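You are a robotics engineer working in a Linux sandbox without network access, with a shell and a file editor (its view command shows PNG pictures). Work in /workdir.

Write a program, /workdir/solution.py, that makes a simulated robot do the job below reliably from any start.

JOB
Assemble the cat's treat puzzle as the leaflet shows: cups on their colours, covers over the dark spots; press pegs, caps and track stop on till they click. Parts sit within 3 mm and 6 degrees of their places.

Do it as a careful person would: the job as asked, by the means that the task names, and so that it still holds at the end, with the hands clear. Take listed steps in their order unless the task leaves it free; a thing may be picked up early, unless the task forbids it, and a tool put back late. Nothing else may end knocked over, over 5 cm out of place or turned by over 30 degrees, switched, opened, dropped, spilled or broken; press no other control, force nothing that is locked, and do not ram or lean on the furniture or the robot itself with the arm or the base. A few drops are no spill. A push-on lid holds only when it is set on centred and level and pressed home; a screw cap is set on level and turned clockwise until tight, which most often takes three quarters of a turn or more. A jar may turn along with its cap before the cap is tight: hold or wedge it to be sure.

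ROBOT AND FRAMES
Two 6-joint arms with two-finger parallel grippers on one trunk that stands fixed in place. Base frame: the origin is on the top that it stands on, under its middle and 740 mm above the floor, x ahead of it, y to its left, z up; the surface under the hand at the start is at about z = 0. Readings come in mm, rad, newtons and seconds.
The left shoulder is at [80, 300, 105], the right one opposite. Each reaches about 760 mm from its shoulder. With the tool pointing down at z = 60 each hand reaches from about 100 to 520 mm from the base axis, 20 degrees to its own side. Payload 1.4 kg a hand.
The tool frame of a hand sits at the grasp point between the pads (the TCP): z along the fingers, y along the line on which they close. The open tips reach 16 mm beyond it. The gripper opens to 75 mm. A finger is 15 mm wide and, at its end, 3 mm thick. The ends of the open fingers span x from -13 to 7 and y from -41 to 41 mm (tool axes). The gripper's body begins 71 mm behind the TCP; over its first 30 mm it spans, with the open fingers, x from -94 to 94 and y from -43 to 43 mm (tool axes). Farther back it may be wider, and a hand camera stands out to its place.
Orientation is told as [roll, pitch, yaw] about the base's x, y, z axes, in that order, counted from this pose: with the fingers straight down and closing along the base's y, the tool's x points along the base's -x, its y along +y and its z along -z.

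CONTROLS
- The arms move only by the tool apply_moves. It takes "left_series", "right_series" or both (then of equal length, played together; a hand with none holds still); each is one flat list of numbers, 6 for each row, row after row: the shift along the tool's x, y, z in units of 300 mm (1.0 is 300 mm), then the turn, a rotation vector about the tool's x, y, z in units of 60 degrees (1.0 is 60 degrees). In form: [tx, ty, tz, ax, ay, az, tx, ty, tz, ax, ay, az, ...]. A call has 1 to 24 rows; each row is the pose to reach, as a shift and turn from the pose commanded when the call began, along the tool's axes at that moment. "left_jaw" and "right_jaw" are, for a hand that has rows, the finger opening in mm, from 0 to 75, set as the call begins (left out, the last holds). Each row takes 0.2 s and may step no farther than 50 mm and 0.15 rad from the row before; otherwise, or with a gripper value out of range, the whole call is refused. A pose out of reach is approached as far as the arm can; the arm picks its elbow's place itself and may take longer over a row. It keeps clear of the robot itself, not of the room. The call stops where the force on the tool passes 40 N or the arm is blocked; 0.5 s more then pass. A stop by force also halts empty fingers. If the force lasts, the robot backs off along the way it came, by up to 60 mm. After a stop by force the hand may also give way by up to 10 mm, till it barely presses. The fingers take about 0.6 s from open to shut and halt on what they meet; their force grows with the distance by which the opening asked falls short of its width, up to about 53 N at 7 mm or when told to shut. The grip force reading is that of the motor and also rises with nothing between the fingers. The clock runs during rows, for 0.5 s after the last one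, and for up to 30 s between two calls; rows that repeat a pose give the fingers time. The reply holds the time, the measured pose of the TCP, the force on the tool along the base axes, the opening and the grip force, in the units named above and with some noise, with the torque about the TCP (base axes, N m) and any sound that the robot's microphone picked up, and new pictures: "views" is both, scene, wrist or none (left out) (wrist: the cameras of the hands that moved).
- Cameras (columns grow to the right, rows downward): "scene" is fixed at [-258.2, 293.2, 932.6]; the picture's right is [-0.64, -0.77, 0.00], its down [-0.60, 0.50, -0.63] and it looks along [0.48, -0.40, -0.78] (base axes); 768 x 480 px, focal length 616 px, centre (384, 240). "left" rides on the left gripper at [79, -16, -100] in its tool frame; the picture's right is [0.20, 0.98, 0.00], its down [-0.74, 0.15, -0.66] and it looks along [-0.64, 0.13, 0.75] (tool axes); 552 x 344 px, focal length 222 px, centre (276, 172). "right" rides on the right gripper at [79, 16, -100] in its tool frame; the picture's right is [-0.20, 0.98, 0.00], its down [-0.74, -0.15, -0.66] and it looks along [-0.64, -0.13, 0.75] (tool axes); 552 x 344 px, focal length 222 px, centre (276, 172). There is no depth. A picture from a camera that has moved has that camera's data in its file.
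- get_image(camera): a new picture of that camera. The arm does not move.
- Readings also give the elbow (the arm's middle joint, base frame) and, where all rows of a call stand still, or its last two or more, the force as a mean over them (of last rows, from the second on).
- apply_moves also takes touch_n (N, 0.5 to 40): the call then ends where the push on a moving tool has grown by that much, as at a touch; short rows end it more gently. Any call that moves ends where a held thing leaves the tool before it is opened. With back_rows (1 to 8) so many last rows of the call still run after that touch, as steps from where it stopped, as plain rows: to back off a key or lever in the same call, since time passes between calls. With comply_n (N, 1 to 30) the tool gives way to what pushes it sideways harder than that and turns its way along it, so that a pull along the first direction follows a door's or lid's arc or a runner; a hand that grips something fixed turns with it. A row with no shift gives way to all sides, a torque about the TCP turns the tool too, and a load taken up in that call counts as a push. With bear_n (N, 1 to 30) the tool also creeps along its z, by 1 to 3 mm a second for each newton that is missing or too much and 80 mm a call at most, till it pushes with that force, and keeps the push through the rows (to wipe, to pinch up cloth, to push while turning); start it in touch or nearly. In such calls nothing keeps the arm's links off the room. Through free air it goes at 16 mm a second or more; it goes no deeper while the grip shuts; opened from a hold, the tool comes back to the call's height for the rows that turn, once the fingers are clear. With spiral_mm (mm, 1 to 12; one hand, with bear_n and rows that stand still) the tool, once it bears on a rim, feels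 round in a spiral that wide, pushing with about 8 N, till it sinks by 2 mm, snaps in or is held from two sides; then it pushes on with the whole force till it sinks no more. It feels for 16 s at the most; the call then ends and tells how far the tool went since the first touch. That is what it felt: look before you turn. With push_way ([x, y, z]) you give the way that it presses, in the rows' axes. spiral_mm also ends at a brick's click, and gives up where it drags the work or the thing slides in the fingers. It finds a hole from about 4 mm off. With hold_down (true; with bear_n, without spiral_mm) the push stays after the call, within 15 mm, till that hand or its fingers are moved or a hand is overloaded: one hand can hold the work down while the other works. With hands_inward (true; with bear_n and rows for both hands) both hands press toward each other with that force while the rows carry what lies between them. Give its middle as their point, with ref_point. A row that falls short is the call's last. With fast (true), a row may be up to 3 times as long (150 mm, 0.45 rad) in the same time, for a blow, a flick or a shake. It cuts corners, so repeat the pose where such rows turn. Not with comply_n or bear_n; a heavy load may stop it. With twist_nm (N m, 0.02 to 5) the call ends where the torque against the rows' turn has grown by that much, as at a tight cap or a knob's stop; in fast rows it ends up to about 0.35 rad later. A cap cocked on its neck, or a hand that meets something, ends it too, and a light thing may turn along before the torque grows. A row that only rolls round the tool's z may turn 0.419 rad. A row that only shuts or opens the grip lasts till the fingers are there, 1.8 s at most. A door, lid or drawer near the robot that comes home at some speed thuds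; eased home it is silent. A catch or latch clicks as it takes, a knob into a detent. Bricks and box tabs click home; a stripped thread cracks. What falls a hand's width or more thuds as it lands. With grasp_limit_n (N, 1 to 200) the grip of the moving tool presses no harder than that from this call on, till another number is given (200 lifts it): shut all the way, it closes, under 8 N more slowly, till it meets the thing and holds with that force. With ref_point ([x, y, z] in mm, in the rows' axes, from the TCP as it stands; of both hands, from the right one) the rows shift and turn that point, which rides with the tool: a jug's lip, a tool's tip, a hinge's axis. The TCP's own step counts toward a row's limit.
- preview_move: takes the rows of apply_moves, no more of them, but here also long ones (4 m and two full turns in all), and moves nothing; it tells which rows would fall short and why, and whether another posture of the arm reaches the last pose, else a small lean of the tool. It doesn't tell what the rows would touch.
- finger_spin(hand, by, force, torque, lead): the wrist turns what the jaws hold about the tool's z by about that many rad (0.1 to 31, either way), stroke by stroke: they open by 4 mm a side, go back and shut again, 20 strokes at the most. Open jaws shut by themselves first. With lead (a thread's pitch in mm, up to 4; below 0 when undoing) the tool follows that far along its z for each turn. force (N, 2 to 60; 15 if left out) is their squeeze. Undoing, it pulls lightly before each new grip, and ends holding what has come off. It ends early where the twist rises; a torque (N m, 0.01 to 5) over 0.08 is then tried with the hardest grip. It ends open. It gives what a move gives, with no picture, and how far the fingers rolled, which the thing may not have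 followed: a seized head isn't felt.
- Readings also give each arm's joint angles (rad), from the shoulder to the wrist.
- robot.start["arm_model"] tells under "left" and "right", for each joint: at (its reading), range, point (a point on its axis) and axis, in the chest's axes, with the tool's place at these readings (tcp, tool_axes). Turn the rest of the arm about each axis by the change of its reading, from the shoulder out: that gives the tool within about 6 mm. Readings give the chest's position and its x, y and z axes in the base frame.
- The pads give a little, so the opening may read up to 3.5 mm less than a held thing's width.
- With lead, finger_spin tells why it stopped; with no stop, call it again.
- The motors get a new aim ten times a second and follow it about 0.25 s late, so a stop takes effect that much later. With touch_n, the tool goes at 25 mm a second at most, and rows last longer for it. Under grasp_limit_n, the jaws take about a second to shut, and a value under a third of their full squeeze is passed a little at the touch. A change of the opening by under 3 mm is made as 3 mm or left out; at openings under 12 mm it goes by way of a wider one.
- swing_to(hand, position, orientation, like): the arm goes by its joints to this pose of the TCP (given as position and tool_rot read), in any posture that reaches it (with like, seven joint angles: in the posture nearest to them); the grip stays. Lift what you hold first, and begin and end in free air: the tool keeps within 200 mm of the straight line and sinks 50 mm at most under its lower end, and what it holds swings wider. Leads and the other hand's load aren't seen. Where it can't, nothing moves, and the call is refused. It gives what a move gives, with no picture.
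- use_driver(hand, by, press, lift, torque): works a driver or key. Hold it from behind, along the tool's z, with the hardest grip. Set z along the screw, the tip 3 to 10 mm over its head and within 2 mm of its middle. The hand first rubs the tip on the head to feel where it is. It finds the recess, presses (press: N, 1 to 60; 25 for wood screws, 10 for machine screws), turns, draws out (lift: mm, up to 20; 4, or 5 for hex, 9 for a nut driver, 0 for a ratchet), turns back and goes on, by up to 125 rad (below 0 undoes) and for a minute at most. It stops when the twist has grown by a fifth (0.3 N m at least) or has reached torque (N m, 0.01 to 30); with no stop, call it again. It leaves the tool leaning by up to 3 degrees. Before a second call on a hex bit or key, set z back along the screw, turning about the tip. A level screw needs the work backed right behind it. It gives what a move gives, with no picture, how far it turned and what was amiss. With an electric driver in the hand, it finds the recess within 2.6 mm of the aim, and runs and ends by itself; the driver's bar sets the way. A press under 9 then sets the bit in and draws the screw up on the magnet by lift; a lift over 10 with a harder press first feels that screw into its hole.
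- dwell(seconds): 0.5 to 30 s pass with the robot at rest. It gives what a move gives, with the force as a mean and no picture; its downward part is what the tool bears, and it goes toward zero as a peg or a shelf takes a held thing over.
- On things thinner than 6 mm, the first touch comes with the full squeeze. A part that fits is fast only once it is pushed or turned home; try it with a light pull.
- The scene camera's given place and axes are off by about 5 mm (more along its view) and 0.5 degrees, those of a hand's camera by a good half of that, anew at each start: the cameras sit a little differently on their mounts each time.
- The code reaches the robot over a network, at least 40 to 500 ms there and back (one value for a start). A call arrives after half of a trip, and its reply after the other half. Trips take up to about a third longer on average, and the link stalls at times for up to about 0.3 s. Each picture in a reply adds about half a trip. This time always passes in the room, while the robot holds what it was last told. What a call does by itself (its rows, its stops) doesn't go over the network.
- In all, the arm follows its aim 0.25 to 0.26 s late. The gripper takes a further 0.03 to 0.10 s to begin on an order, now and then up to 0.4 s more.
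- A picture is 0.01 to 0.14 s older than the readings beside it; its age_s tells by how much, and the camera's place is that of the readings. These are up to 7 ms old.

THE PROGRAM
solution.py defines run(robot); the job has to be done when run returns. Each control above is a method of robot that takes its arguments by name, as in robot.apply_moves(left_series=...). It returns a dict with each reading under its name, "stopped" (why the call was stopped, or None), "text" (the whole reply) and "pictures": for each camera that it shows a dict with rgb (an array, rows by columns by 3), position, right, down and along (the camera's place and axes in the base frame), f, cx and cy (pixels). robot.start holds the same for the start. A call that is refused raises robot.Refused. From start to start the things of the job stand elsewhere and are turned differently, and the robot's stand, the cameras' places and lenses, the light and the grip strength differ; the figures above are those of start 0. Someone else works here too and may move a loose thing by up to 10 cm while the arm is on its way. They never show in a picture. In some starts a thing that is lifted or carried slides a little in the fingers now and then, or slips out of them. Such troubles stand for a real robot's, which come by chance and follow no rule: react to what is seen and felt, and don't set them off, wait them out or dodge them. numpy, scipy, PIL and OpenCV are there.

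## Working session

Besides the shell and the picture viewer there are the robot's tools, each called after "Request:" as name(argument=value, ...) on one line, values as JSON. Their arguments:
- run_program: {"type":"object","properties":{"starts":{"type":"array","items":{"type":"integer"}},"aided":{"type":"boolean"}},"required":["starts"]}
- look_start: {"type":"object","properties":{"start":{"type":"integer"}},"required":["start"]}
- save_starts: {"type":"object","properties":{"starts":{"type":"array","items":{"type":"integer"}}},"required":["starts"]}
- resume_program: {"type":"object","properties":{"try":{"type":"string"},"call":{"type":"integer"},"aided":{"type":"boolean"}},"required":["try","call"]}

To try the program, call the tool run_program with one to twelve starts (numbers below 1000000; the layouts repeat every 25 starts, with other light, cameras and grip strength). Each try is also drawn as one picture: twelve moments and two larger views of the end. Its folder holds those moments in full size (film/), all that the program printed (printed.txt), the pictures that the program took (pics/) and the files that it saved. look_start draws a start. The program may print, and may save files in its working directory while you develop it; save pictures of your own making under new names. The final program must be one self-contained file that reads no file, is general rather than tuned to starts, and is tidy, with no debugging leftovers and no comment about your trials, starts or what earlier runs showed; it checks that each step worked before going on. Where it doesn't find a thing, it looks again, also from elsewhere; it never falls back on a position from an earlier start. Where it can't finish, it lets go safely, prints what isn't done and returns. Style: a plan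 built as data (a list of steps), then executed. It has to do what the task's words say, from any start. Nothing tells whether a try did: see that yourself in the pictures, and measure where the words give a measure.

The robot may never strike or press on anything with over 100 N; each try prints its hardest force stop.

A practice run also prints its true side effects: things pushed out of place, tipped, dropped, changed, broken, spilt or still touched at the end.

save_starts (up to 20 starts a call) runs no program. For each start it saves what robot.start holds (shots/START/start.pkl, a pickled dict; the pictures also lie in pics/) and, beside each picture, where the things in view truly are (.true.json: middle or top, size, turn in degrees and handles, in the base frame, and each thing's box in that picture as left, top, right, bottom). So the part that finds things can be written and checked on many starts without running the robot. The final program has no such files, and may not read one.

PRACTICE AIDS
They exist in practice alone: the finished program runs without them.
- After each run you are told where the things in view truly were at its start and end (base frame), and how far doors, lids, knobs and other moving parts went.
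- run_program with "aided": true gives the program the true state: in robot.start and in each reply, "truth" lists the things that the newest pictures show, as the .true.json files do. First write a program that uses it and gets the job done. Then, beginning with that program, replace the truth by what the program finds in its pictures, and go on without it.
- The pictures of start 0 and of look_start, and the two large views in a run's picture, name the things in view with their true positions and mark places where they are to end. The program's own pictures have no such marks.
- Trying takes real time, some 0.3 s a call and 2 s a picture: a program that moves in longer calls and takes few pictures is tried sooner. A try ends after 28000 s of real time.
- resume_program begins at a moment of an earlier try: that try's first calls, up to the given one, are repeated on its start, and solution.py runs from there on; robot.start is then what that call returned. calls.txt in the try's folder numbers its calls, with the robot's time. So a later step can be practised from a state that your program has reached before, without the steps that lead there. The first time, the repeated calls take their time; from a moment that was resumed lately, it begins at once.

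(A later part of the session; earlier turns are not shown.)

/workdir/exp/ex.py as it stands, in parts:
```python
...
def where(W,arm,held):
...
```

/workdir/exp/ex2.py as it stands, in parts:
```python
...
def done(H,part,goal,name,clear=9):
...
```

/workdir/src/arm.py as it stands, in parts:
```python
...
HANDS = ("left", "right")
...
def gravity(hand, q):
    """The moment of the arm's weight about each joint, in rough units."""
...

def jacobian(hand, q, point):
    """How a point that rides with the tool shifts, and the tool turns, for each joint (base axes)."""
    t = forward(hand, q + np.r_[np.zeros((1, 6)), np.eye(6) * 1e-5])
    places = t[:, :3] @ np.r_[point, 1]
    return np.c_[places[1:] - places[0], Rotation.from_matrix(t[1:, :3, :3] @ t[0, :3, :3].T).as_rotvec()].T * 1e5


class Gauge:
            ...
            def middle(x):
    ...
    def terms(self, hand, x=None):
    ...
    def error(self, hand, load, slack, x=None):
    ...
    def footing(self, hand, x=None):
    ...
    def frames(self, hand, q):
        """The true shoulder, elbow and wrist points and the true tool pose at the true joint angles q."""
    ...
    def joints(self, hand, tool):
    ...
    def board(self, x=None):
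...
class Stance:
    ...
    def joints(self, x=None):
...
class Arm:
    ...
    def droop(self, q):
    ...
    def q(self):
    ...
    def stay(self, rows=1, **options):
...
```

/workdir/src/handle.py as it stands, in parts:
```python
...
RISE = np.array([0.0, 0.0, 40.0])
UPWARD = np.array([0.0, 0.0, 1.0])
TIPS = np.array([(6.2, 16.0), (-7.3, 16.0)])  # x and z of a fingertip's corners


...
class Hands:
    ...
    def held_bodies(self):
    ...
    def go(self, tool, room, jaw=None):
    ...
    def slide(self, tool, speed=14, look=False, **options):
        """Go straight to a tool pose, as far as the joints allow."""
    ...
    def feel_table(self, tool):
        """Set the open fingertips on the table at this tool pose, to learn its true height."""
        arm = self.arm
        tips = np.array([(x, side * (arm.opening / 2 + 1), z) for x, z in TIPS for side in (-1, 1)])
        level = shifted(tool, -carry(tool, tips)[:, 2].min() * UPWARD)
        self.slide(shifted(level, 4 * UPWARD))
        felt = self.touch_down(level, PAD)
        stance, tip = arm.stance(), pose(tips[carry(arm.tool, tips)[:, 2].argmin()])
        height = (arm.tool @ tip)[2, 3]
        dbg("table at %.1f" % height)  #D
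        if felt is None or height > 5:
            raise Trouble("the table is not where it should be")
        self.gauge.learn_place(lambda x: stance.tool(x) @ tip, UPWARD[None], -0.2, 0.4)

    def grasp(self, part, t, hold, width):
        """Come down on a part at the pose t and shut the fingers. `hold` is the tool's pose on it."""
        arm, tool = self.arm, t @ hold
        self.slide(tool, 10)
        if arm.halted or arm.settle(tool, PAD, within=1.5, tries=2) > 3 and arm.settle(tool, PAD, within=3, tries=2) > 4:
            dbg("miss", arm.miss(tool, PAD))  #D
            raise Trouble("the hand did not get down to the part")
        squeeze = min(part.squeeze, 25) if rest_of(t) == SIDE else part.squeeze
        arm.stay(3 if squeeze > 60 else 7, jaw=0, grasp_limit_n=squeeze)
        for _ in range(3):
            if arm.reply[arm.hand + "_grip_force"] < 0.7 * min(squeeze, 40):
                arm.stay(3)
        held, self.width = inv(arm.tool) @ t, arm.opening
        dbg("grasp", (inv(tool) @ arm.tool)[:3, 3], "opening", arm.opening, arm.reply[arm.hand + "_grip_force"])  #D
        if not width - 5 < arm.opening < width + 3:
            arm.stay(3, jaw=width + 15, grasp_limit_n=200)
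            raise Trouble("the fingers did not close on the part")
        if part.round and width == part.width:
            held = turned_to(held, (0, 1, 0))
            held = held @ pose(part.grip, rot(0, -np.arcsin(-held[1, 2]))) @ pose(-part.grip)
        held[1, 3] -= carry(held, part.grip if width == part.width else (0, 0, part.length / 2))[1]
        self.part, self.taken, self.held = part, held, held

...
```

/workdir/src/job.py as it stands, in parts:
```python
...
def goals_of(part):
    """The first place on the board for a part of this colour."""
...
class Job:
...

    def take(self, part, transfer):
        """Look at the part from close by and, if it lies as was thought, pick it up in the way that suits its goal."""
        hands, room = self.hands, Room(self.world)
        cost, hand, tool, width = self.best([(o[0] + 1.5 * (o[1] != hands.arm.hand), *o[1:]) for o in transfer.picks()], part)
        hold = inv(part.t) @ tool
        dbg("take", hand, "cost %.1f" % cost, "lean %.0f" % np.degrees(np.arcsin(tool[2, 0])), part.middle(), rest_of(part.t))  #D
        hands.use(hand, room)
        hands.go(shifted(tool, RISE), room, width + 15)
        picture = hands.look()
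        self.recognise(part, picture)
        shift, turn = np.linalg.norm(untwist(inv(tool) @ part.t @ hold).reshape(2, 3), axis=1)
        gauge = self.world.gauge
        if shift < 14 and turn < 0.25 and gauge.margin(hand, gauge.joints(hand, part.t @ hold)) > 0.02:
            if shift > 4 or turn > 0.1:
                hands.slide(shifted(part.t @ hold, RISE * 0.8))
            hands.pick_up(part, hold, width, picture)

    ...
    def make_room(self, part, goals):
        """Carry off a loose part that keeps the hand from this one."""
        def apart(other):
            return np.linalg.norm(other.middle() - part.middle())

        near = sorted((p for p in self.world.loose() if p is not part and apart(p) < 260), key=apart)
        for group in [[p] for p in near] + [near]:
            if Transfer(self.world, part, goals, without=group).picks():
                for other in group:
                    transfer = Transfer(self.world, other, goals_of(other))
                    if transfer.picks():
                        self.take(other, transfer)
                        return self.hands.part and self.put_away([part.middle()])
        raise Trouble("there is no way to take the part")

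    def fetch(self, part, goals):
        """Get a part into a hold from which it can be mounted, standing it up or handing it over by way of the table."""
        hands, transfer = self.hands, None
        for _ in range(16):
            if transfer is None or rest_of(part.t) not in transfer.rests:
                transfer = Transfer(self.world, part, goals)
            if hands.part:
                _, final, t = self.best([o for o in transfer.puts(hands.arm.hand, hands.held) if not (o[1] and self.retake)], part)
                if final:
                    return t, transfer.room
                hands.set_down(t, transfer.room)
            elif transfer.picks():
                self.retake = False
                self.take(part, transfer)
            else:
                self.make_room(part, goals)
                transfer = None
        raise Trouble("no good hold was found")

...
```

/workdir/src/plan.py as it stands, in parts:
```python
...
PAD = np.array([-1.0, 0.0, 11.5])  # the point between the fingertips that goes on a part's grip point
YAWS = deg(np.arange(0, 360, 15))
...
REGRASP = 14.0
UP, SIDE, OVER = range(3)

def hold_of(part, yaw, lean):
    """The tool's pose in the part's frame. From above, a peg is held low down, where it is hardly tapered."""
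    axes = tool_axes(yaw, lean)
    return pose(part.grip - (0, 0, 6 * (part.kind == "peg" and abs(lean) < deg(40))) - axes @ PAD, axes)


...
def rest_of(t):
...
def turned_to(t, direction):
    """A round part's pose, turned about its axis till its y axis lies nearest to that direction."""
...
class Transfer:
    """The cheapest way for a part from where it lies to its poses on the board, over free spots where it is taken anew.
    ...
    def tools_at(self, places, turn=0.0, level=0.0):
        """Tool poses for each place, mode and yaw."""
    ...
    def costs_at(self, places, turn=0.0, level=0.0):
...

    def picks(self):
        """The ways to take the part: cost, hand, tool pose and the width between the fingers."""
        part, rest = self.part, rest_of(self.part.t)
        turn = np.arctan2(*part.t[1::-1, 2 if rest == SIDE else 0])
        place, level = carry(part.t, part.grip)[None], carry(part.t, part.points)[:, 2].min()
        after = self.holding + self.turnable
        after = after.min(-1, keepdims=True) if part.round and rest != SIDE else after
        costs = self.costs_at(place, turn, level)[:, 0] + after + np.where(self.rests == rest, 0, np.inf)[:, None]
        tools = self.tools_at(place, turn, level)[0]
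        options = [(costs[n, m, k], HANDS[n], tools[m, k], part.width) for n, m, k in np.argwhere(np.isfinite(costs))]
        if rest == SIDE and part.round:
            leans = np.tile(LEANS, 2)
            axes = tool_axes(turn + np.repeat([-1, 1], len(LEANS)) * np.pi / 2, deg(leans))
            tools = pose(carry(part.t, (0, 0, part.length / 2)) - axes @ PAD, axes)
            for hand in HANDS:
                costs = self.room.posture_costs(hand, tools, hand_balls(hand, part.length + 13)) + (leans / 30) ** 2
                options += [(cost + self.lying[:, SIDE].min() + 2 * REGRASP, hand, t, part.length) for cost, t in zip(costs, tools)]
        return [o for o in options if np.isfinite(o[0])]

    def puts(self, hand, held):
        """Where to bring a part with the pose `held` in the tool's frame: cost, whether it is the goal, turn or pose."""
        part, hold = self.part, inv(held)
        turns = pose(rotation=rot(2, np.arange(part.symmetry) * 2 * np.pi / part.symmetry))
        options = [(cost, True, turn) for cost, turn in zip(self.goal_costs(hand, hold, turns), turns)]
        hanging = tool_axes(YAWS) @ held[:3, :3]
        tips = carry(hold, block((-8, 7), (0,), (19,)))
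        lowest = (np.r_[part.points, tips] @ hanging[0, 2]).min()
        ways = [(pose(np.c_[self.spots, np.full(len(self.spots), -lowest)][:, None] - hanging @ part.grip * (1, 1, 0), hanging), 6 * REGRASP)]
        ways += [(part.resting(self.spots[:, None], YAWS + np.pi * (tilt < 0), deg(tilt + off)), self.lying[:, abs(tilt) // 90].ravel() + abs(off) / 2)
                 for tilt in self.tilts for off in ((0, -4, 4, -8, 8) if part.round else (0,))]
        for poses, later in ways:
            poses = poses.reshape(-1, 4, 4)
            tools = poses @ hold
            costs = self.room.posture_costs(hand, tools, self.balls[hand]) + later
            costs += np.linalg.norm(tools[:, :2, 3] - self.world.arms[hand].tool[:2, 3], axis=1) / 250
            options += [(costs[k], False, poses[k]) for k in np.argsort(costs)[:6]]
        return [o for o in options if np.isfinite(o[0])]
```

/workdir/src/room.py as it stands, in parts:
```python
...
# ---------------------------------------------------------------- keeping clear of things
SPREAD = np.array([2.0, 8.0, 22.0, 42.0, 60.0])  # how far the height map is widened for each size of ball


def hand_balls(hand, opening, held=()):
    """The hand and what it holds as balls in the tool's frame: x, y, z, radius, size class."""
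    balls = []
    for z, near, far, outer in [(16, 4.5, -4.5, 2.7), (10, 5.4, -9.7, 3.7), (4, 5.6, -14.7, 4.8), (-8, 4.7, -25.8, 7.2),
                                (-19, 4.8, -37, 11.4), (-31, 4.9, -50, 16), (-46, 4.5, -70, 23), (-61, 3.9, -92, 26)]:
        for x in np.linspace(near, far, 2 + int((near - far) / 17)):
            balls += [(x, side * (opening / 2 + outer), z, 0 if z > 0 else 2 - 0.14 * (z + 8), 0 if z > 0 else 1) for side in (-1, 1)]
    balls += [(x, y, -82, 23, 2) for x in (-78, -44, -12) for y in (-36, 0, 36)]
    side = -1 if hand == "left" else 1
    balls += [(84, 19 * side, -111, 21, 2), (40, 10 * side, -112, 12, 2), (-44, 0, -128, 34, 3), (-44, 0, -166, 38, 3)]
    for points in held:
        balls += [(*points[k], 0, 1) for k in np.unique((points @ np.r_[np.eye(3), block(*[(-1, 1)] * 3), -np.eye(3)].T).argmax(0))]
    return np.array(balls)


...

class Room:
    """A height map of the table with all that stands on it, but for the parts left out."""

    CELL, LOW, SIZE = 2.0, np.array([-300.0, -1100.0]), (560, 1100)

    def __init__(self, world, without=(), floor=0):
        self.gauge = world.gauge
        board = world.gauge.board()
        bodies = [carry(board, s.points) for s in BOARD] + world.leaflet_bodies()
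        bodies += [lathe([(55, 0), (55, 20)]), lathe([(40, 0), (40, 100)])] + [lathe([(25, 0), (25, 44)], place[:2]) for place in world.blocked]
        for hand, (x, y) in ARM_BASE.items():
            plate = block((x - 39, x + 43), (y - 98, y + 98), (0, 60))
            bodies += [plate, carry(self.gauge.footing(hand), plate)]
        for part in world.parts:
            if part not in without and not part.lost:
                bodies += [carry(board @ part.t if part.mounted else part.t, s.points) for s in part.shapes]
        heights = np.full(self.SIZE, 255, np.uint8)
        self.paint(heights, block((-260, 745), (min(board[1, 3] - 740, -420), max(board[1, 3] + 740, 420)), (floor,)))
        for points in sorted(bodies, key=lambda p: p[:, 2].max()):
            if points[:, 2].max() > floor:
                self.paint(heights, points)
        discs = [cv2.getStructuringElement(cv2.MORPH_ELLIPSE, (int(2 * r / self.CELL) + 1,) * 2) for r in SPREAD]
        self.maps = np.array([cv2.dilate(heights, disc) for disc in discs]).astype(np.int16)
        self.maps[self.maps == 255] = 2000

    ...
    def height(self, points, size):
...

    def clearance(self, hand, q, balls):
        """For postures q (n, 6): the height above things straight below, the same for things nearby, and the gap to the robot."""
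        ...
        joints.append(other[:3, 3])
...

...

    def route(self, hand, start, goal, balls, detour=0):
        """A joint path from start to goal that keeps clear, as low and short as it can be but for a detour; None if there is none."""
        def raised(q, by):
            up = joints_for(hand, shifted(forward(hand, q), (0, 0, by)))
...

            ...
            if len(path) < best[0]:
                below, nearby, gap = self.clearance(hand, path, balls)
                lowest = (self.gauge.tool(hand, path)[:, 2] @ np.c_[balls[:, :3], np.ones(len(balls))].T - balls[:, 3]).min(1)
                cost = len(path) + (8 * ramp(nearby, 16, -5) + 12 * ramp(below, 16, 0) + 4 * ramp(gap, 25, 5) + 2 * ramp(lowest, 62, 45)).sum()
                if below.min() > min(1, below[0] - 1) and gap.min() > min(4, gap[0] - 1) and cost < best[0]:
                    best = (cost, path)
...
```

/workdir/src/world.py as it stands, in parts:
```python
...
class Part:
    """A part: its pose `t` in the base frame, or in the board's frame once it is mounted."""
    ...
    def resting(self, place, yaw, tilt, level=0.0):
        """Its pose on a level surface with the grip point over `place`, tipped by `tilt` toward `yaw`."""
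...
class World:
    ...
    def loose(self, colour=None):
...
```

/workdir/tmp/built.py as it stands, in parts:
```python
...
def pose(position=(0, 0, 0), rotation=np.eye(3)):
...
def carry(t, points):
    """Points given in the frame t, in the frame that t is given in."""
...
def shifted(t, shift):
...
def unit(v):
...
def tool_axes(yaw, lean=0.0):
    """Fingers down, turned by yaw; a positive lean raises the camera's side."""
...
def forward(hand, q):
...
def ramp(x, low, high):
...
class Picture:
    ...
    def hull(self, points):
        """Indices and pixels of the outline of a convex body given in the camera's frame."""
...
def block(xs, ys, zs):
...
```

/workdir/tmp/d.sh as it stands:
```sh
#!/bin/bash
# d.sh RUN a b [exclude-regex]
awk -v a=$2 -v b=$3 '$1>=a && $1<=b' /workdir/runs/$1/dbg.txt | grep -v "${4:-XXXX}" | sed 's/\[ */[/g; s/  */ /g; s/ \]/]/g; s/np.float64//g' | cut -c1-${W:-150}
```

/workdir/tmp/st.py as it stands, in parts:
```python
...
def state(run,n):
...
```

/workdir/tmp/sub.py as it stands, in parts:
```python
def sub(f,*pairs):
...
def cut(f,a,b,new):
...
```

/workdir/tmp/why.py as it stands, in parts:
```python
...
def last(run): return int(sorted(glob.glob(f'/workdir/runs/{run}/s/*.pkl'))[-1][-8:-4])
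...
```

```bash
cd /workdir/tmp; grep -n "hand_balls\|droop\|RISE\|balls" ../src/*.py | grep -v "^../src/room.py" | cut -c1-210; cat ../src/spot.py | sed -n 1,146p
```

```text
../src/arm.py:158:        self.aim = self.read + self.droop(self.read)
../src/arm.py:165:    def droop(self, q):
../src/arm.py:181:        return self.read + self.droop(self.read) + self.lag[:, 0]
../src/arm.py:199:        slack, at, trail = self.slack, self.q, self.aim - self.read - self.droop(self.read) - centre
../src/arm.py:201:        for q, droop, weight in zip(path, self.droop(path), load):
../src/arm.py:205:            out.append(at - self.gauge.error(self.hand, weight, slack) + droop + centre + trail)
../src/arm.py:242:        pulled = aims - self.droop(aims) - centre if free else []
../src/arm.py:252:        trail = aims[-1] - read - self.droop(read)
../src/handle.py:4:RISE = np.array([0.0, 0.0, 40.0])
../src/handle.py:44:        path = room.route(arm.hand, arm.q, goal, hand_balls(arm.hand, max(arm.opening, jaw or 0), self.held_bodies()), self.detour)
../src/handle.py:131:        self.slide(shifted(part.t @ hold, RISE), look=True)
../src/handle.py:166:        self.slide(shifted(arm.tool, RISE), look=True)
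../src/handle.py:171:        self.go(shifted(t @ inv(self.held), RISE * 0.7), room)
../src/job.py:88:        hands.go(shifted(tool, RISE), room, width + 15)
../src/job.py:95:                hands.slide(shifted(part.t @ hold, RISE * 0.8))
../src/job.py:162:        hands.go(shifted(self.world.gauge.board() @ part.t @ hold, RISE), Room(self.world), part.width + 12)
../src/plan.py:26:    costs = np.maximum.accumulate([room.posture_costs(hand, room.gauge.board() @ tools, hand_balls(hand, part.width + 9)) for tools in course])
../src/plan.py:50:        self.balls = {hand: hand_balls(hand, part.width + 13) for hand in HANDS}
../src/plan.py:96:        costs = np.array([self.room.posture_costs(hand, tools.reshape(-1, 4, 4), self.balls[hand]) for hand in HANDS])
../src/plan.py:117:                costs = self.room.posture_costs(hand, tools, hand_balls(hand, part.length + 13)) + (leans / 30) ** 2
../src/plan.py:135:            costs = self.room.posture_costs(hand, tools, self.balls[hand]) + later
../src/survey.py:35:        below, nearby, gap = room.clearance(hand, q, hand_balls(hand, 75))
from world import *

# ---------------------------------------------------------------- spotting loose parts
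KIND_OF = {"teal": "slider", "black": "stop", "purple": "cover", "white": "cap", "orange": "peg", **dict.fromkeys(WELLS, "cup")}


def rod(a, b, radius):
    """A box round the line from a to b: its pose and half sizes."""
    along = unit(np.subtract(b, a) + 1e-6)
    across = unit(np.cross(along, (0.3, 0.9, 0.1)))
    return pose(np.add(a, b) / 2, np.c_[across, np.cross(along, across), along]), (radius, radius, np.linalg.norm(np.subtract(b, a)) / 2 + radius / 2)


def scenery(world, hand, q):
    """Boxes round the robot and the leaflet."""
    boxes = [rod((28, 0, 0), (-112, 0, 400), 32), rod((0, 0, 0), (0, 0, 60), 52)]
    boxes += [(t @ pose(rotation=rot(1, deg(28))) @ pose((0, 0, 150)), (7, 215, 154)) for t in world.leaflet]
    for name, base in ARM_BASE.items():
        shoulder, elbow, knuckle, tool = world.gauge.frames(name, q if name == hand else PARKED)
        boxes += [(pose((*base, 0)), (43, 106, 12)), rod((*base, 20), (*base, 110), 52), rod(shoulder, elbow, 45), rod(elbow, knuckle, 50)]
        if name != hand:
            boxes.append(rod(knuckle, tool[:3, 3], 95))
    return boxes


def behind(picture, camera, boxes):
    """Which pixels look at one of the boxes."""
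    rays = picture.rays(np.stack(np.meshgrid(np.arange(0.5, picture.width, 2), np.arange(0.5, picture.height, 2)), -1)).astype(np.float32)
    hit = np.zeros(rays.shape[:2], bool)
    for t, half in boxes:
        local = inv(t) @ camera
        ways = rays @ local[:3, :3].T.astype(np.float32) + 1e-9
        ends = [(side * np.array(half) - local[:3, 3]).astype(np.float32) / ways for side in (-1, 1)]
        hit |= np.maximum(np.minimum(*ends).max(-1), 0) < np.maximum(*ends).min(-1)
    return cv2.resize(hit.astype(np.uint8), (picture.width, picture.height), interpolation=cv2.INTER_NEAREST)


def on_plane(picture, camera, pixel, height):
    way = camera[:3, :3] @ picture.rays(pixel)
    return camera[:3, 3] + way * (height - camera[2, 3]) / min(way[2], -1e-3)


def colour_mask(picture, colour, hidden):
    """The pixels that may belong to a part of this colour; white and black are judged against their surroundings."""
    if colour not in ("white", "black"):
        return (likeness(picture.hsv, colour) > 0.4) & (hidden == 0)
    value = picture.hsv[..., 2]
    grey = cv2.inpaint(cv2.resize((value * 255).astype(np.uint8), None, fx=0.25, fy=0.25), hidden[::4, ::4], 2, cv2.INPAINT_TELEA)
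    ratio = value * 255 / (cv2.resize(cv2.medianBlur(grey, 25), value.shape[::-1]) + 1.0)
    if colour == "white":
        mask = (ratio > 1.1) & (picture.hsv[..., 1] < 0.33)
    else:
        mask = (ratio < 0.55) & (picture.hsv[..., 1] * value < 0.1)
    return cv2.morphologyEx((mask & (hidden == 0)).astype(np.uint8), cv2.MORPH_OPEN, np.ones((3, 3), np.uint8)) > 0


def overlap(picture, part, seen_at, blob, hidden, corner):
    """How well the part's shadow image covers a blob in a window, and how far the blob's middle lies from its middle."""
    drawn = np.zeros(blob.shape, np.uint8)
    for shape in part.shapes:
        if shape.solid:
            pixels = picture.hull(carry(seen_at, shape.points))[1] - corner
            cv2.fillConvexPoly(drawn, np.round(pixels * 8).astype(np.int32), 1, shift=3)
    whole = drawn.sum()
    drawn = (drawn > 0) & (hidden == 0)
    if drawn.sum() < max(0.45 * whole, 8):
        return 0.0, np.zeros(2)
    return (drawn & blob).sum() / (drawn | blob).sum(), (np.argwhere(blob).mean(0) - np.argwhere(drawn).mean(0))[::-1]


def spot(world, picture, colours, fallen=False):
    """The loose parts of these colours that a picture shows; with `fallen`, in any way of lying and on the board too."""
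    camera, board = picture.stance.camera(), world.gauge.board()
    boxes = scenery(world, picture.stance.hand, picture.stance.joints())
    if fallen:
        alike = [s.points for s in BOARD if s.colour in colours or (s.colour == "brown" and "black" in colours)]
        alike += [carry(p.t, s.points) for p in world.parts if p.mounted for s in p.shapes]
        hidden = cv2.dilate(picture.cover([carry(inv(camera) @ board, points) for points in alike]), np.ones((3, 3), np.uint8))
    else:
        hidden = behind(picture, camera, [(board @ pose((0, 0, -14)), (184, 104, 18)), (board @ pose((-88, TRACK, 5)), (94, 32, 8))])
    hidden = np.pad(((hidden | picture.hidden | behind(picture, camera, boxes)) > 0).astype(np.uint8), 60, constant_values=1)
    found = []
    for colour in colours:
        mask = colour_mask(picture, colour, hidden[60:-60, 60:-60])
        count, labels, stats, middles = cv2.connectedComponentsWithStats(cv2.morphologyEx(mask.astype(np.uint8), cv2.MORPH_CLOSE, np.ones((3, 3), np.uint8)))
        labels = np.pad(labels, 60)
        for n in range(1, count):
            part = Part(KIND_OF[colour], colour)
            level = world.level_at(on_plane(picture, camera, middles[n], BOARD_TOP + 12)) if fallen else 0.0
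            place = on_plane(picture, camera, middles[n], level + 12)
            far = np.linalg.norm(place - camera[:3, 3])
            scale = picture.f / carry(inv(camera), place)[2]
            size = stats[n, 4] / scale ** 2 / np.ptp(part.points, axis=0)[[0, 2]].prod()
            if not (far < 520 and camera[2, 3] - level > 0.33 * far and -60 < place[0] < 725 and 0.2 < size < 4 and stats[n, 4] > 30):
                continue
            corner, pad = stats[n, :2], min(int(25 * scale), 60)
            window = np.s_[corner[1] + 60 - pad:corner[1] + 60 + stats[n, 3] + pad, corner[0] + 60 - pad:corner[0] + 60 + stats[n, 2] + pad]
            blob, tries = labels[window] == n, []
            for t in part.rests(fallen, level):
                pixel = middles[n]
                for _ in range(2):
                    middle = carry(t, part.points).mean(0)
                    t = shifted(t, on_plane(picture, camera, pixel, middle[2]) - middle)
                    score, off = overlap(picture, part, inv(camera) @ t, blob, hidden[window], corner - pad)
                    pixel = pixel + off
                tries.append((score, t))
            tries.sort(key=lambda o: -o[0])
            fits = [world.sight_part(picture, part.shapes, t, (5, 5, 0.3), (0.003, 0.003, 0.2)) for score, t in tries[:4] if score > max(0.4, tries[0][0] - 0.1)]
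            if fits:
                fit = max(fits, key=lambda f: f.agree * f.share)
                match = overlap(picture, part, fit.t, blob, hidden[window], corner - pad)[0]
                part.t, part.far, part.worth = fit.pose, far, ramp(match, 0.3 if part.kind == "cup" else 0.4, 0.8) * ramp(fit.share, 0.3, 0.8)
                found.append(part)
    return found


def wrong_way_round(picture, part, seen_at):
    """Whether the end of a round part that faces the camera belies its pose: one end has a dark hole, the other none."""
    hollow, rings = (part.length, ((3, 6, 9), (20.2, 20.8))) if part.kind == "cup" else (0, ((1, 2, 2.8), (6.3, 7)))
    for z, outward in ((0, -1), (part.length, 1)):
        middle, rim = [picture.project(carry(seen_at, lathe([(r, z) for r in radii], sides=16))) for radii in rings]
        if -outward * unit(carry(seen_at, (0, 0, z))) @ seen_at[:3, 2] > 0.45 and picture.at(picture.blind, rim).mean() < 0.3:
            ratio = np.median(picture.at(picture.soft, middle).sum(1)) / np.median(picture.at(picture.soft, rim).sum(1) + 1e-3)
            dbg("end", z, "ratio %.2f" % ratio)  #D
            return ratio > 0.85 if z == hollow else ratio < (0.45 if part.kind == "stop" else 0.7)
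    return False


def tally(sightings, colour, others):
    """Gather the sightings of one colour into parts, the surest first, leaving out those where another part lies."""
    groups = []
    for part in sorted((p for p in sightings if p.colour == colour), key=lambda p: -p.worth):
        near = [g for g in groups if np.linalg.norm(g[0].middle() - part.middle()) < 22]
        if near:
            near[0].append(part)
        elif all(np.linalg.norm(p.middle() - part.middle()) > (p.width + part.width) * 0.55 for p in others):
            groups.append([part])
    parts = []
    for group in groups:
        weights = np.array([(p.worth + 0.01) / p.far ** 2 for p in group])
        axes = np.array([p.t[:3, 2 if p.round else 0] for p in group])
        best = group[(((axes @ axes.T > 0.95) + np.eye(len(group)) / 9) @ weights).argmax()]
        part = Part(best.kind, colour, shifted(best.t, (np.average([p.middle() for p in group], 0, weights) - best.middle()) * (1, 1, 0)))
        part.worth = sum(p.worth for p in group)
        parts.append(part)
    return sorted(parts, key=lambda p: -p.worth)
```

```bash
cd /workdir/tmp; cp -r ../src ../src_v2; python - <<'E'
from sub import *
import re
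sub('arm.py',
('''    def droop(self, q):
        return gravity(self.hand, q) * (0, 0, 0.0035, 0, -0.015, 0) + (0, 0, -0.02, 0, 0, 0)
''','''    def droop(self, q):
        return droop_under(gravity(self.hand, q))
'''),
('''def jacobian(hand''','''def droop_under(load):
    """How far the commands must lead the readings to bear a load."""
    return load * (0, 0, 0.0035, 0, -0.015, 0) + (0, 0, -0.02, 0, 0, 0)


def jacobian(hand'''))
cut('room.py','def hand_balls','class Room','''def above(tools, by):
    """Tool poses drawn back upward, square to the line on which the fingers close."""
    across = tools[..., :3, 1]
    return shifted(tools, by * unit((0, 0, 1) - across * across[..., 2:]))


def from_segment(points, a, b):
    along = b - a
    share = np.clip(((points - a) * along).sum(-1) / ((along * along).sum(-1) + 1e-9), 0, 1)
    return np.linalg.norm(points - a - share[..., None] * along, axis=-1)


class Hull:
    """A hand and what it holds as balls in the tool's frame: x, y, z and radius.

    The `fine` ones fit closely and have a size class too; by the `coarse` ones the robot keeps clear of itself."""

    def __init__(self, hand, opening, held=()):
        side, half = -1 if hand == "left" else 1, opening / 2
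        corners = [p[k] for p in held for k in np.unique((p @ np.r_[np.eye(3), block(*[(-1, 1)] * 3), -np.eye(3)].T).argmax(0))]
        fine = [(*corner, 0, 1) for corner in corners]
        for z, near, far, outer in [(16, 4.5, -4.5, 2.7), (10, 5.4, -9.7, 3.7), (4, 5.6, -14.7, 4.8), (-8, 4.7, -25.8, 7.2),
                                    (-19, 4.8, -37, 11.4), (-31, 4.9, -50, 16), (-46, 4.5, -70, 23), (-61, 3.9, -92, 26)]:
            for x in np.linspace(near, far, 2 + int((near - far) / 17)):
                fine += [(x, y * (half + outer), z, 0 if z > 0 else 2 - 0.14 * (z + 8), 0 if z > 0 else 1) for y in (-1, 1)]
        fine += [(x, y, -82, 23, 2) for x in (-78, -44, -12) for y in (-36, 0, 36)]
        fine += [(84, 19 * side, -111, 21, 2), (40, 10 * side, -112, 12, 2), (-44, 0, -128, 34, 3), (-44, 0, -166, 38, 3)]
        rods = [((-6, -40, -76), (-6, 40, -76), 11), ((-43, 0, -90), (-47, 0, -170), 36), ((2, 0, -106), (93, 21 * side, -108), 16)]
        for a, b, radius in [((4, 2, 7), (-39, 10, -21), 9), ((1, 7, -27), (-38, 10, -41), 15), ((2, 19, -58), (-87, 21, -64), 14)]:
            rods += [(*(np.add((a, b), (0, half, 0)) * (1, y, 1)), radius) for y in (-1, 1)]
        coarse = [(*point, radius) for a, b, radius in rods for point in np.linspace(a, b, 5)] + [(*corner, 0) for corner in corners]
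        self.hand, self.fine, self.coarse = hand, np.array(fine), np.array(coarse)

    def own_gap(self, q):
        """The gap to the arm's own foot, shoulder and upper arm at the joint angles q (n, 6)."""
        turret = pose((*ARM_BASE[self.hand], 0), rot(2, q[:, 0]))
        upper = turret @ pose((20, 0, 105), rot(1, q[:, 1]))
        tool, gaps = forward(self.hand, q), []
        for frame, a, b, radius in [(pose((*ARM_BASE[self.hand], 0)), (1, -70, 43), (1, 70, 43), 34),
                                    (turret, (-12, 0, 81), (3, 0, 104), 53), (upper, (-10, 0, 0), (-50, 0, 260), 48)]:
            points = carry(inv(frame) @ tool, self.coarse[:, :3])
            gaps.append((from_segment(points, np.array(a), np.array(b)) - self.coarse[:, 3]).min(1) - radius)
        return np.min(gaps, 0)


''')
sub('room.py',
('''            plate = block((x - 39, x + 43), (y - 98, y + 98), (0, 60))
            bodies += [plate, carry(self.gauge.footing(hand), plate)]
''','''            bodies += [carry(self.gauge.footing(hand), block((x - 37, x + 37), (y - half, y + half), (0, top))) for half, top in ((101, 14), (45, 56))]
'''))
cut('room.py','    def clearance','    def route','''    def clearance(self, hull, q):
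        """For postures q (n, 6): the height above things straight below, the same for things nearby, and the gap to the robot."""
        hand, balls = hull.hand, hull.fine
        shoulder, elbow, knuckle, tool = self.gauge.frames(hand, q)
        base = carry(self.gauge.footing(hand), (*ARM_BASE[hand], 105))
        wrist = tool[:, :3, 3] - tool[:, :3, :3] @ TCP_FROM_WRIST
        inward = np.cross(np.cross((0, 0, 1), unit(shoulder - base)), unit(wrist - knuckle))
        links = np.stack([wrist - 58 * inward, knuckle, 0.7 * knuckle + 0.3 * elbow, 0.35 * knuckle + 0.65 * elbow, elbow], 1)
        points = np.concatenate([carry(tool, balls[:, :3]), links], 1).astype(np.float32)
        radii, sizes = np.r_[balls[:, 3], [40] * 5], np.r_[balls[:, 4], [3] * 5].astype(int)
        bottoms = points[..., 2] - radii
        near = self.height(points, sizes + 1)
        *joints, other = self.gauge.frames(HANDS[1 - HANDS.index(hand)], PARKED)
        joints.append(other[:3, 3])
        rods = [(np.array([28.0, 0, 0]), np.array([-112.0, 0, 400]), 28)] + [(a, b, 75) for a, b in zip(joints, joints[1:])]
        gap = np.full(len(q), 60.0)
        for a, b, radius in rods:
            close = from_segment(points[:, -7:], a, b).min(1) < radius + 260
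            gap[close] = np.minimum(gap[close], (from_segment(points[close], a, b) - radii).min(1) - radius)
        close = from_segment(tool[:, :3, 3], shoulder, elbow) < 270
        load = gravity(hand, q[close])
        commanded = q[close] - self.gauge.error(hand, load, 0) + droop_under(load)
        gap[close] = np.min([gap[close], hull.own_gap(commanded), hull.own_gap(q[close]) + 7], 0)
        return (bottoms - self.height(points, sizes)).min(1), np.where((near > 3) | (sizes > 0), bottoms - near, 99).min(1), gap

    def posture_costs(self, hull, tools):
        """The cost of working at each tool pose and coming down onto it from above; infinite where that can't be done."""
        low, high = self.gauge.joints(hull.hand, tools), self.gauge.joints(hull.hand, above(tools, RISE))
        margin = np.minimum(self.gauge.margin(hull.hand, low), self.gauge.margin(hull.hand, high))
        costs = np.full(len(tools), np.inf)
        can = np.flatnonzero((margin > 0.035) & (np.abs(high - low).max(-1, initial=0, where=margin[:, None] > 0) < 0.7))
        below, nearby, gap = self.clearance(hull, low[can])
        can, nearby, gap = [values[(below > -0.5) & (gap > 2.5)] for values in (can, nearby, gap)]
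        gap[gap < 45] = np.minimum(gap[gap < 45], self.clearance(hull, high[can[gap < 45]])[2])
        cost = 3 * ramp(margin[can], 0.18, 0.035) + 3 * ramp(nearby, 6, -10) + 5 * ramp(gap, 20, 5) + 6 * ramp(gap, 7, 2.5)
        costs[can] = np.where(gap > 2.5, cost, np.inf)
        return costs

''')
sub('room.py',
('''SPREAD = np.array''','''RISE = 40.0  # from how high the hand comes down on its work
SPREAD = np.array'''),
('''    def route(self, hand, start, goal, balls, detour=0):
        """A joint path from start to goal that keeps clear, as low and short as it can be but for a detour; None if there is none."""
''','''    def route(self, hull, start, goal, detour=0):
        """A joint path from start to goal that keeps clear, as low and short as it can be but for a detour; None if there is none."""
        hand, balls = hull.hand, hull.fine

'''),
('self.clearance(hand, path, balls)','self.clearance(hull, path)'),
('gap.min() > min(4, gap[0] - 1)','gap.min() > min(4, gap[0] - 1, max(gap[-1] - 1, 0))'))
sub('survey.py',('room.clearance(hand, q, hand_balls(hand, 75))','room.clearance(Hull(hand, 75), q)'))
sub('plan.py',
('room.posture_costs(hand, room.gauge.board() @ tools, hand_balls(hand, part.width + 9))','room.posture_costs(Hull(hand, part.width + 9), room.gauge.board() @ tools)'),
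('self.balls = {hand: hand_balls(hand, part.width + 13) for','self.hulls = {hand: Hull(hand, part.width + 14) for'),
('self.room.posture_costs(hand, tools.reshape(-1, 4, 4), self.balls[hand])','self.room.posture_costs(self.hulls[hand], tools.reshape(-1, 4, 4))'),
('self.room.posture_costs(hand, tools, self.balls[hand])','self.room.posture_costs(self.hulls[hand], tools)'))
cut('plan.py','    def picks(self)','    def puts(self','''    def picks(self):
        """The ways to take the part: cost, hand, tool pose, the width between the fingers and their opening beforehand."""
        part, rest = self.part, rest_of(self.part.t)
        turn = np.arctan2(*part.t[1::-1, 2 if rest == SIDE else 0])
        place, level = carry(part.t, part.grip)[None], carry(part.t, part.points)[:, 2].min()
        after = self.holding + self.turnable
        after = after.min(-1, keepdims=True) if part.round and rest != SIDE else after
        costs = self.costs_at(place, turn, level)[:, 0] + after + np.where(self.rests == rest, 0, np.inf)[:, None]
        tools = self.tools_at(place, turn, level)[0]
        options = [(costs[n, m, k], HANDS[n], tools[m, k], part.width, part.width + 14) for n, m, k in np.argwhere(np.isfinite(costs))]
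        return options + list(self.awkward_picks(turn, level, self.lying[:, rest].min() + 1.5 * REGRASP))

    def awkward_picks(self, turn, level, later):
        """Holds that serve only to bring the part to a better place: tight, rolled to one side, askew, off its middle or end to end."""
        part = self.part
        grips = [(part.grip, YAWS, part.width, spare, 0) for spare in (9, 14)]
        if rest_of(part.t) == SIDE and part.round:
            grips = [((0, 0, along * part.length), deg([skew, -skew, 180 + skew, 180 - skew]), part.width, spare + 0.35 * skew, (skew / 15) ** 2 + 20 * abs(along - 0.5))
                     for along in (0.3, 0.5, 0.7) for skew in (0, 12, 24, 36, 45) for spare in (9, 14)]
            grips += [((0, 0, part.length / 2), deg([90 + skew, 90 - skew, skew - 90, -skew - 90]), part.length, 11 + 0.3 * skew, REGRASP / 2 + (skew / 10) ** 2) for skew in (0, 10, 20)]
        for point, yaws, width, spare, cost in grips:
            yaw, lean, roll = block(yaws, np.arange(-52, 46, 8), (-21, -14, -7, 0, 7, 14, 21)).T
            axes = tool_axes(turn + yaw, deg(lean)) @ rot(0, deg(roll))
            tools = pose(carry(part.t, point) - axes @ PAD, axes)
            lift = np.maximum(level + 0.3 - carry(tools, fingertips(width + spare))[..., 2].min(1), 0)
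            tools = above(tools, lift[:, None])
            for hand in HANDS:
                costs = self.room.posture_costs(Hull(hand, width + spare), tools) + np.where(lift < 3, lift, np.inf)
                costs += later + cost + (lean / 30) ** 2 + (roll / 8) ** 2 + max(14 - spare, 0) / 3
                yield from [(costs[k], hand, tools[k], width, width + spare) for k in np.argsort(costs)[:4] if np.isfinite(costs[k])]

''')
sub('plan.py',('''def hold_of(''','''def fingertips(opening):
    """The corners of the open fingertips in the tool's frame."""
    return block((6.2, -7.3), (-opening / 2 - 1.5, opening / 2 + 1.5), (16,))


def hold_of('''))
sub('handle.py',
('''RISE = np.array([0.0, 0.0, 40.0])
''',''),
('''TIPS = np.array([(6.2, 16.0), (-7.3, 16.0)])  # x and z of a fingertip's corners
''',''),
('room.route(arm.hand, arm.q, goal, hand_balls(arm.hand, max(arm.opening, jaw or 0), self.held_bodies()), self.detour)','room.route(Hull(arm.hand, jaw or arm.opening, self.held_bodies()), arm.q, goal, self.detour)'),
('''        tips = np.array([(x, side * (arm.opening / 2 + 1), z) for x, z in TIPS for side in (-1, 1)])
''','''        tips = fingertips(arm.opening)
'''),
('self.slide(shifted(level, 4 * UPWARD))','self.slide(above(level, 4))'),
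('self.slide(shifted(part.t @ hold, RISE), look=True)','self.slide(above(part.t @ hold, RISE), look=True)'),
('self.slide(shifted(arm.tool, RISE), look=True)','self.slide(above(arm.tool, RISE), look=True)'),
('self.go(shifted(t @ inv(self.held), RISE * 0.7), room)','self.go(above(t @ inv(self.held), RISE * 0.7), room)'),
('''        arm, tool = self.arm, t @ hold
        self.slide(tool, 10)''','''        arm, tool, opening = self.arm, t @ hold, self.arm.jaw
        self.slide(tool, 10)'''),
('arm.stay(3, jaw=width + 15, grasp_limit_n=200)','arm.stay(3, jaw=opening, grasp_limit_n=200)'),
('''        if part.round and width == part.width:
            held = turned_to(held, (0, 1, 0))
            held = held @ pose(part.grip, rot(0, -np.arcsin(-held[1, 2]))) @ pose(-part.grip)
        held[1, 3] -= carry(held, part.grip if width == part.width else (0, 0, part.length / 2))[1]
''','''        endwise = abs(held[1, 2]) > 0.8
        pinch = carry(held, (*part.grip[:2], part.length / 2 if endwise else carry(inv(held), PAD)[2]))
        squared = Rotation.align_vectors([held[:3, 2] * ((0, 1, 0) if endwise else (1, 0, 1))], [held[:3, 2]])[0].as_matrix()
        held = pose(pinch * (1, 0, 1), squared) @ pose(-pinch) @ held
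        held = turned_to(held, (0, 1, 0)) if part.round and not endwise else held
'''))
sub('job.py',
('cost, hand, tool, width = self.best','cost, hand, tool, width, opening = self.best'),
('hands.go(shifted(tool, RISE), room, width + 15)','hands.go(above(tool, RISE), room, opening)'),
('hands.slide(shifted(part.t @ hold, RISE * 0.8))','hands.slide(above(part.t @ hold, RISE * 0.8))'),
('hands.go(shifted(self.world.gauge.board() @ part.t @ hold, RISE)','hands.go(above(self.world.gauge.board() @ part.t @ hold, RISE)'),
('''"lean %.0f" % np.degrees(np.arcsin(tool[2, 0])), part.middle()''','''"lean %.0f roll %.0f open %.0f" % (*np.degrees(np.arcsin(tool[2, :2])), opening), part.middle()'''))
E
cat > why3.py <<'E'
from why import *
import time
def show(J,p):
    t0=time.time(); T=Transfer(J.world,p,goals_of(p)); t1=time.time(); P=sorted(T.picks(),key=lambda o:o[0]); t2=time.time()
    print(p.kind,p.middle(),len(P),'t %.1f %.1f'%(t1-t0,t2-t1))
    for c,h,t,w,o in P[:3]: print('   %.1f'%c,h,'skew %.0f lean %.0f roll %.0f'%tuple(np.degrees(np.arcsin([np.clip(t[:3,1]@p.t[:3,2],-1,1),t[2,0],t[2,1]]))),w,round(o),'gap',T.room.clearance(Hull(h,o),J.world.gauge.joints(h,np.array([t,above(t,20),above(t,40)])))[2])
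if __name__=='__main__':
  for s,c in ((14,(117,-221)),(20,(123,-360)),(20,(542,-670)),(21,(180,265)),(17,0)):
    run=f'023_start{s}'; J=state(run,last(run))
    if c: p=min(J.world.loose(),key=lambda p:np.linalg.norm(p.middle()[:2]-c))
    else:
        p=J.world.loose('black')[0]; p.t=p.resting((307,-394),deg(12),deg(90)); p.t=shifted(p.t,((307,-394,0)-p.middle())*(1,1,0))
    show(J,p)
E
python why3.py
```

```text
peg [ 117.3 -220.9    8.4] 136 t 1.6 2.2
   67.7 right skew 24 lean 36 roll 0 17.3 35 gap [8.8 5.1 8.9]
   67.8 right skew 27 lean 20 roll -7 17.3 35 gap [ 7.2  4.7 10.1]
   68.1 right skew 16 lean 28 roll -6 17.3 30 gap [ 6.2  4.3 10.3]
peg [ 123.1 -359.9    8.3] 14 t 1.4 1.6
   71.0 right skew 76 lean 12 roll 7 37 51 gap [7.6 6.4 7.3]
   74.6 right skew 17 lean 12 roll -21 17.3 30 gap [ 4.3  7.  16.2]
   76.5 right skew 14 lean 4 roll -21 17.3 30 gap [ 3.8  7.1 17.1]
stop [ 542.2 -670.2    9.6] 127 t 1.2 0.8
   56.5 right skew 16 lean -36 roll 6 20 38 gap [60. 60. 60.]
   56.6 right skew 16 lean -36 roll 6 20 33 gap [60. 60. 60.]
   58.2 right skew 24 lean -44 roll 0 20 37 gap [60. 60. 60.]
peg [180.4 264.8   8.3] 132 t 1.7 2.0
   60.1 left skew 12 lean 4 roll 0 17.3 36 gap [21.7 21.8 24.1]
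   60.3 left skew 12 lean -4 roll 0 17.3 30 gap [19.  16.4 18.9]
   60.4 left skew 12 lean 4 roll 0 17.3 30 gap [21.7 23.5 25.8]
stop [ 307. -394.   10.] 8 t 1.5 1.6
   64.7 right skew 80 lean 12 roll 0 42 56 gap [60. 60. 60.]
   64.9 right skew 80 lean 20 roll 0 42 56 gap [60. 60. 60.]
   65.3 right skew 77 lean 4 roll 7 42 56 gap [60. 60. 60.]
```

```bash
cd /workdir/tmp; python - <<'E'
from sub import *
sub('room.py',
('''        gap[gap < 45] = np.minimum(gap[gap < 45], self.clearance(hull, high[can[gap < 45]])[2])
''','''        for q, doubtful in ((high, 45), ((low + high) / 2, 12)):
            close = gap < doubtful
            gap[close] = np.minimum(gap[close], self.clearance(hull, q[can[close]])[2])
'''))
sub('plan.py',
('''        return options + list(self.awkward_picks(turn, level, self.lying[:, rest].min() + 1.5 * REGRASP))
''','''        later = self.lying[:, rest].min() + 1.5 * REGRASP
        if part.failures > 2 or all(option[0] > later for option in options):
            options += self.awkward_picks(turn, level, later)
        return options
'''))
sub('job.py',
('''    def take(self, part, transfer):
        """Look at the part from close by and, if it lies as was thought, pick it up in the way that suits its goal."""''',
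'''    def take(self, part, picks):
        """Look at the part from close by and, if it lies as was thought, pick it up in the best of these ways."""'''),
('for o in transfer.picks()], part)','for o in picks], part)'),
('''        gauge = self.world.gauge
        if shift < 14 and turn < 0.25 and gauge.margin(hand, gauge.joints(hand, part.t @ hold)) > 0.02:
''','''        clear = Room(self.world, [part]).posture_costs(Hull(hand, opening), (part.t @ hold)[None])[0] < np.inf
        if (shift < 14 and turn < 0.25) if clear else (shift < 1.5 and turn < 0.03):
'''),
('''                    transfer = Transfer(self.world, other, goals_of(other))
                    if transfer.picks():
                        self.take(other, transfer)
''','''                    picks = Transfer(self.world, other, goals_of(other)).picks()
                    if picks:
                        self.take(other, picks)
'''),
('''            elif transfer.picks():
                self.retake = False
                self.take(part, transfer)
''','''            elif picks := transfer.picks():
                self.retake = False
                self.take(part, picks)
'''))
E
cat > mc.py <<'E'
from why import *
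rng=np.random.default_rng(int(sys.argv[1])); J=state(sys.argv[2],last(sys.argv[2])); W=J.world; W.parts=[p for p in W.parts if p.mounted]
print('board',W.gauge.x[-3:],[W.gauge.terms(h)[5][:3] for h in HANDS])
for kind,col in (('peg','orange'),('stop','black'),('cap','white'),('cup','red'),('slider','teal'),('cover','purple')):
    p=Part(kind,col); tilt=deg({'peg':94,'stop':90}.get(kind,0)); p.t=p.resting((300,0),0,tilt); T=Transfer(W,p,goals_of(p)); bad=[]; n=0; aw=0
    while n<int(sys.argv[3]):
        b=ARM_BASE[HANDS[rng.integers(2)]]; r=rng.choice([rng.uniform(60,170),rng.uniform(560,660)]); a=rng.uniform(-1.8,1.8); c=b+r*np.array([np.cos(a),np.sin(a)])
        yaw=rng.uniform(0,6.28); p.t=p.resting(c,yaw,tilt); P=carry(p.t,p.points)
        if abs(c[1]-W.gauge.x[-2])>560 or c[0]<50 or c[0]>640 or T.room.height(P,1).max()>0 or min(np.linalg.norm(c-x) for x in ARM_BASE.values())<r-1: continue
        n+=1; O=T.picks()
        if not O: bad.append((c.round().astype(int).tolist(),round(np.degrees(yaw))%180,round(r)))
    print(kind,len(bad),'of',n,bad,flush=True)
E
(python mc.py 0 023_start14 30 > o0.txt &  python mc.py 1 023_start20 30 > o4.txt; wait); cat o0.txt o4.txt
```

```text
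board [326.5 100.7   4.7] [array([-9.6,  1.5, -0.1]), array([-9.2, -2.4, -0.9])]
peg 1 of 30 [([637, 596], 128, 649)]
stop 0 of 30 []
cap 0 of 30 []
cup 0 of 30 []
slider 0 of 30 []
cover 0 of 30 []
board [ 322.5 -293.1    4.6] [array([-23.6,   3.8,   1.4]), array([12.4,  2.8, -3.1])]
peg 0 of 30 []
stop 2 of 30 [([625, -587], 107, 634), ([637, -590], 75, 646)]
cap 2 of 30 [([622, -59], 77, 612), ([619, -613], 165, 641)]
cup 1 of 30 [([108, 262], 67, 61)]
slider 0 of 30 []
cover 0 of 30 []
```

```bash
cd /workdir/tmp; W=170 ./d.sh 023_start18 79 125 "held .* \[-\?0\.[0-9]* -\?0\.[0-9]* -\?0\.[0-9]*\] \[-\?0" | head -60
```

```text
79 board 689/824 [322.2 -300.2 272.]
79 DONE 84/89 c0.97 [-0.5 0.2 0.] true [0.7 -1.2 0.] t0 y0
79 ===== slider 3 clock 262 cpu 40
79 search teal []
80 search teal []
82 search teal [(array([134., -550., 12.]), (0.94))]
82 take right cost 39.9 lean -45 [134. -549.8 11.5] 2
83 part ['44/108'] [-17. 0.8 -0.1] axis -33 ('true', array([-8. , 15.1, -0.1]), -30.0, 0)
83 TROUBLE the part is not where it was
85 search teal [(array([115., -559., 20.]), (0.25))]
86 search teal [(array([117., -562., 20.]), (1.25))]
86 take right cost 0.0 lean 0 [117.4 -561.7 20.4] 0
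87 part ['57/98'] [2.3 -6. 0.] axis 59 ('true', array([-5.3, -3.7, -0.1]), -30.0, 0)
90 grasp [-0.6 -0.5 0.2] opening 16.1 54.0
91 held 33/89 [-0.2 -0. 0.] [0. -0. 0.1] 
93 held 57/88 [-2.1 -0. 2.4] [-0. -7.6 -0.1] SLID 73/86
93 board 446/574 [322.7 -300.4 272.1]
93 TROUBLE the part has shifted in the fingers
95 held 65/87 [-0. -0.1 -0.] [0.1 -0. -0.] 
95 board 468/596 [322.7 -300.1 272.1]
97 slider down -0.7
98 held 55/120 [0.1 -0. 0.] [0. 0. 0.] 
98 board 456/571 [322.5 -300.3 272.1]
98 shoved 60.5 0.0 [61.2 -0.6 0.7] true [64.1 -2.9 4.] t7 y-89
99 held 53/112 [0.1 -0. 0.1] [0. 0. -0.] 
99 board 438/535 [322.6 -299.9 272.]
99 shoved 47.5 0.0 [51.5 0.3 -0.1] true [54.1 -1.6 3.] t8 y-89
100 held 54/110 [0.1 -0. 0.] [0. 0. 0.] 
100 board 428/567 [322.4 -298.9 271.9]
100 shoved 39.5 0.0 [51.7 0.8 2.] true [53.1 -1.6 5.] t9 y-89
101 held 59/117 [0. -0. -0.] [0. -0. -0.] 
101 board 439/552 [322.7 -300.3 272.]
101 shoved 53.7 0.0 [53.4 0.7 0.1] true [56.1 -1.7 3.] t8 y-89
102 held 52/110 [0.1 -0. 0.1] [0. 0. 0.1] 
102 board 446/554 [322.5 -299.5 271.9]
102 shoved 41.4 0.0 [51.7 -0.9 1.9] true [53.1 -2.6 5.] t9 y-89
103 held 65/118 [-0. 0. -0.] [-0. -0. -0.] 
103 board 457/550 [322.7 -300. 272.]
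103 shoved 53.7 0.0 [54.2 0.2 0.3] true [57.1 -1.7 4.] t7 y-89
105 board 477/596 [322.4 -300.2 272.]
105 DONE 53/121 c0.81 [53.7 4.7 0.] true [58.1 -2.7 0.] t0 y-89
106 board 717/821 [322.8 -300.1 272.]
106 DONE 75/143 c0.75 [53.3 3.7 0.] true [58.1 -2.7 0.] t0 y-89
108 grasp [-0.5 -1. -0.3] opening 16.0 54.0
109 held 43/135 [-0. -0.1 -0.] [0. -0. -0.2] 
109 board 732/796 [322.9 -300.4 272.]
109 shoved 60.5 0.0 [59.8 1.2 0.1] true [61. -4.8 0.] t0 y-89
111 held 29/122 [0. 0. 0.] [0. 0. -0.] 
111 board 684/762 [322.9 -299.8 271.9]
111 shoved 47.5 0.0 [54.2 0.9 0.6] true [55. -5.6 1.] t2 y-89
112 held 33/134 [-0. 0. -0.] [-0. -0. -0.] 
112 board 708/791 [322.9 -300. 272.]
112 shoved 60.5 -0.5 [61. -0.1 0.5] true [61.9 -6.9 0.] t1 y-90
113 held 20/123 [0. 0. 0.] [0. 0. -0.1] 
113 board 679/761 [322.6 -299.8 271.9]
113 shoved 47.5 -0.5 [54.3 0.2 0.8] true [55. -5.6 1.] t2 y-89
114 held 32/135 [-0.1 -0. -0.] [0. -0. -0.2] 
114 board 723/793 [323. -300. 272.]
114 shoved 60.5 -0.6 [60. 0.3 0.2] true [61. -5.8 0.] t0 y-90
116 held 40/126 [0. -0. 0.] [0. 0. -0.1] 
```

```bash
cd /workdir/tmp; grep stock ../runs/023_start18/dbg.txt | cut -c1-420; G=0.8 python v.py 023_start18 4 45 3.5 83 o83 87 o87 91 o91 93 o93
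```

```text
39 stock red(69,78)1.5 yel(275,-10)3.9 gre(507,-38)6.0 blu(177,70)2.8 tea(356,-578)3.0 tea(310,-762)3.0 pur(449,38)3.9 pur(75,-116)3.6 ora(174,-695)5.0 ora(144,-642)4.0 ora(357,-663)4.0 ora(201,-630)3.8 ora(278,-514)3.0 ora(393,-725)2.8 ora(493,-545)2.0 bla(476,-265)9.6 whi(468,105)4.0 whi(442,190)4.0 23 views clock 151 cpu 31
```

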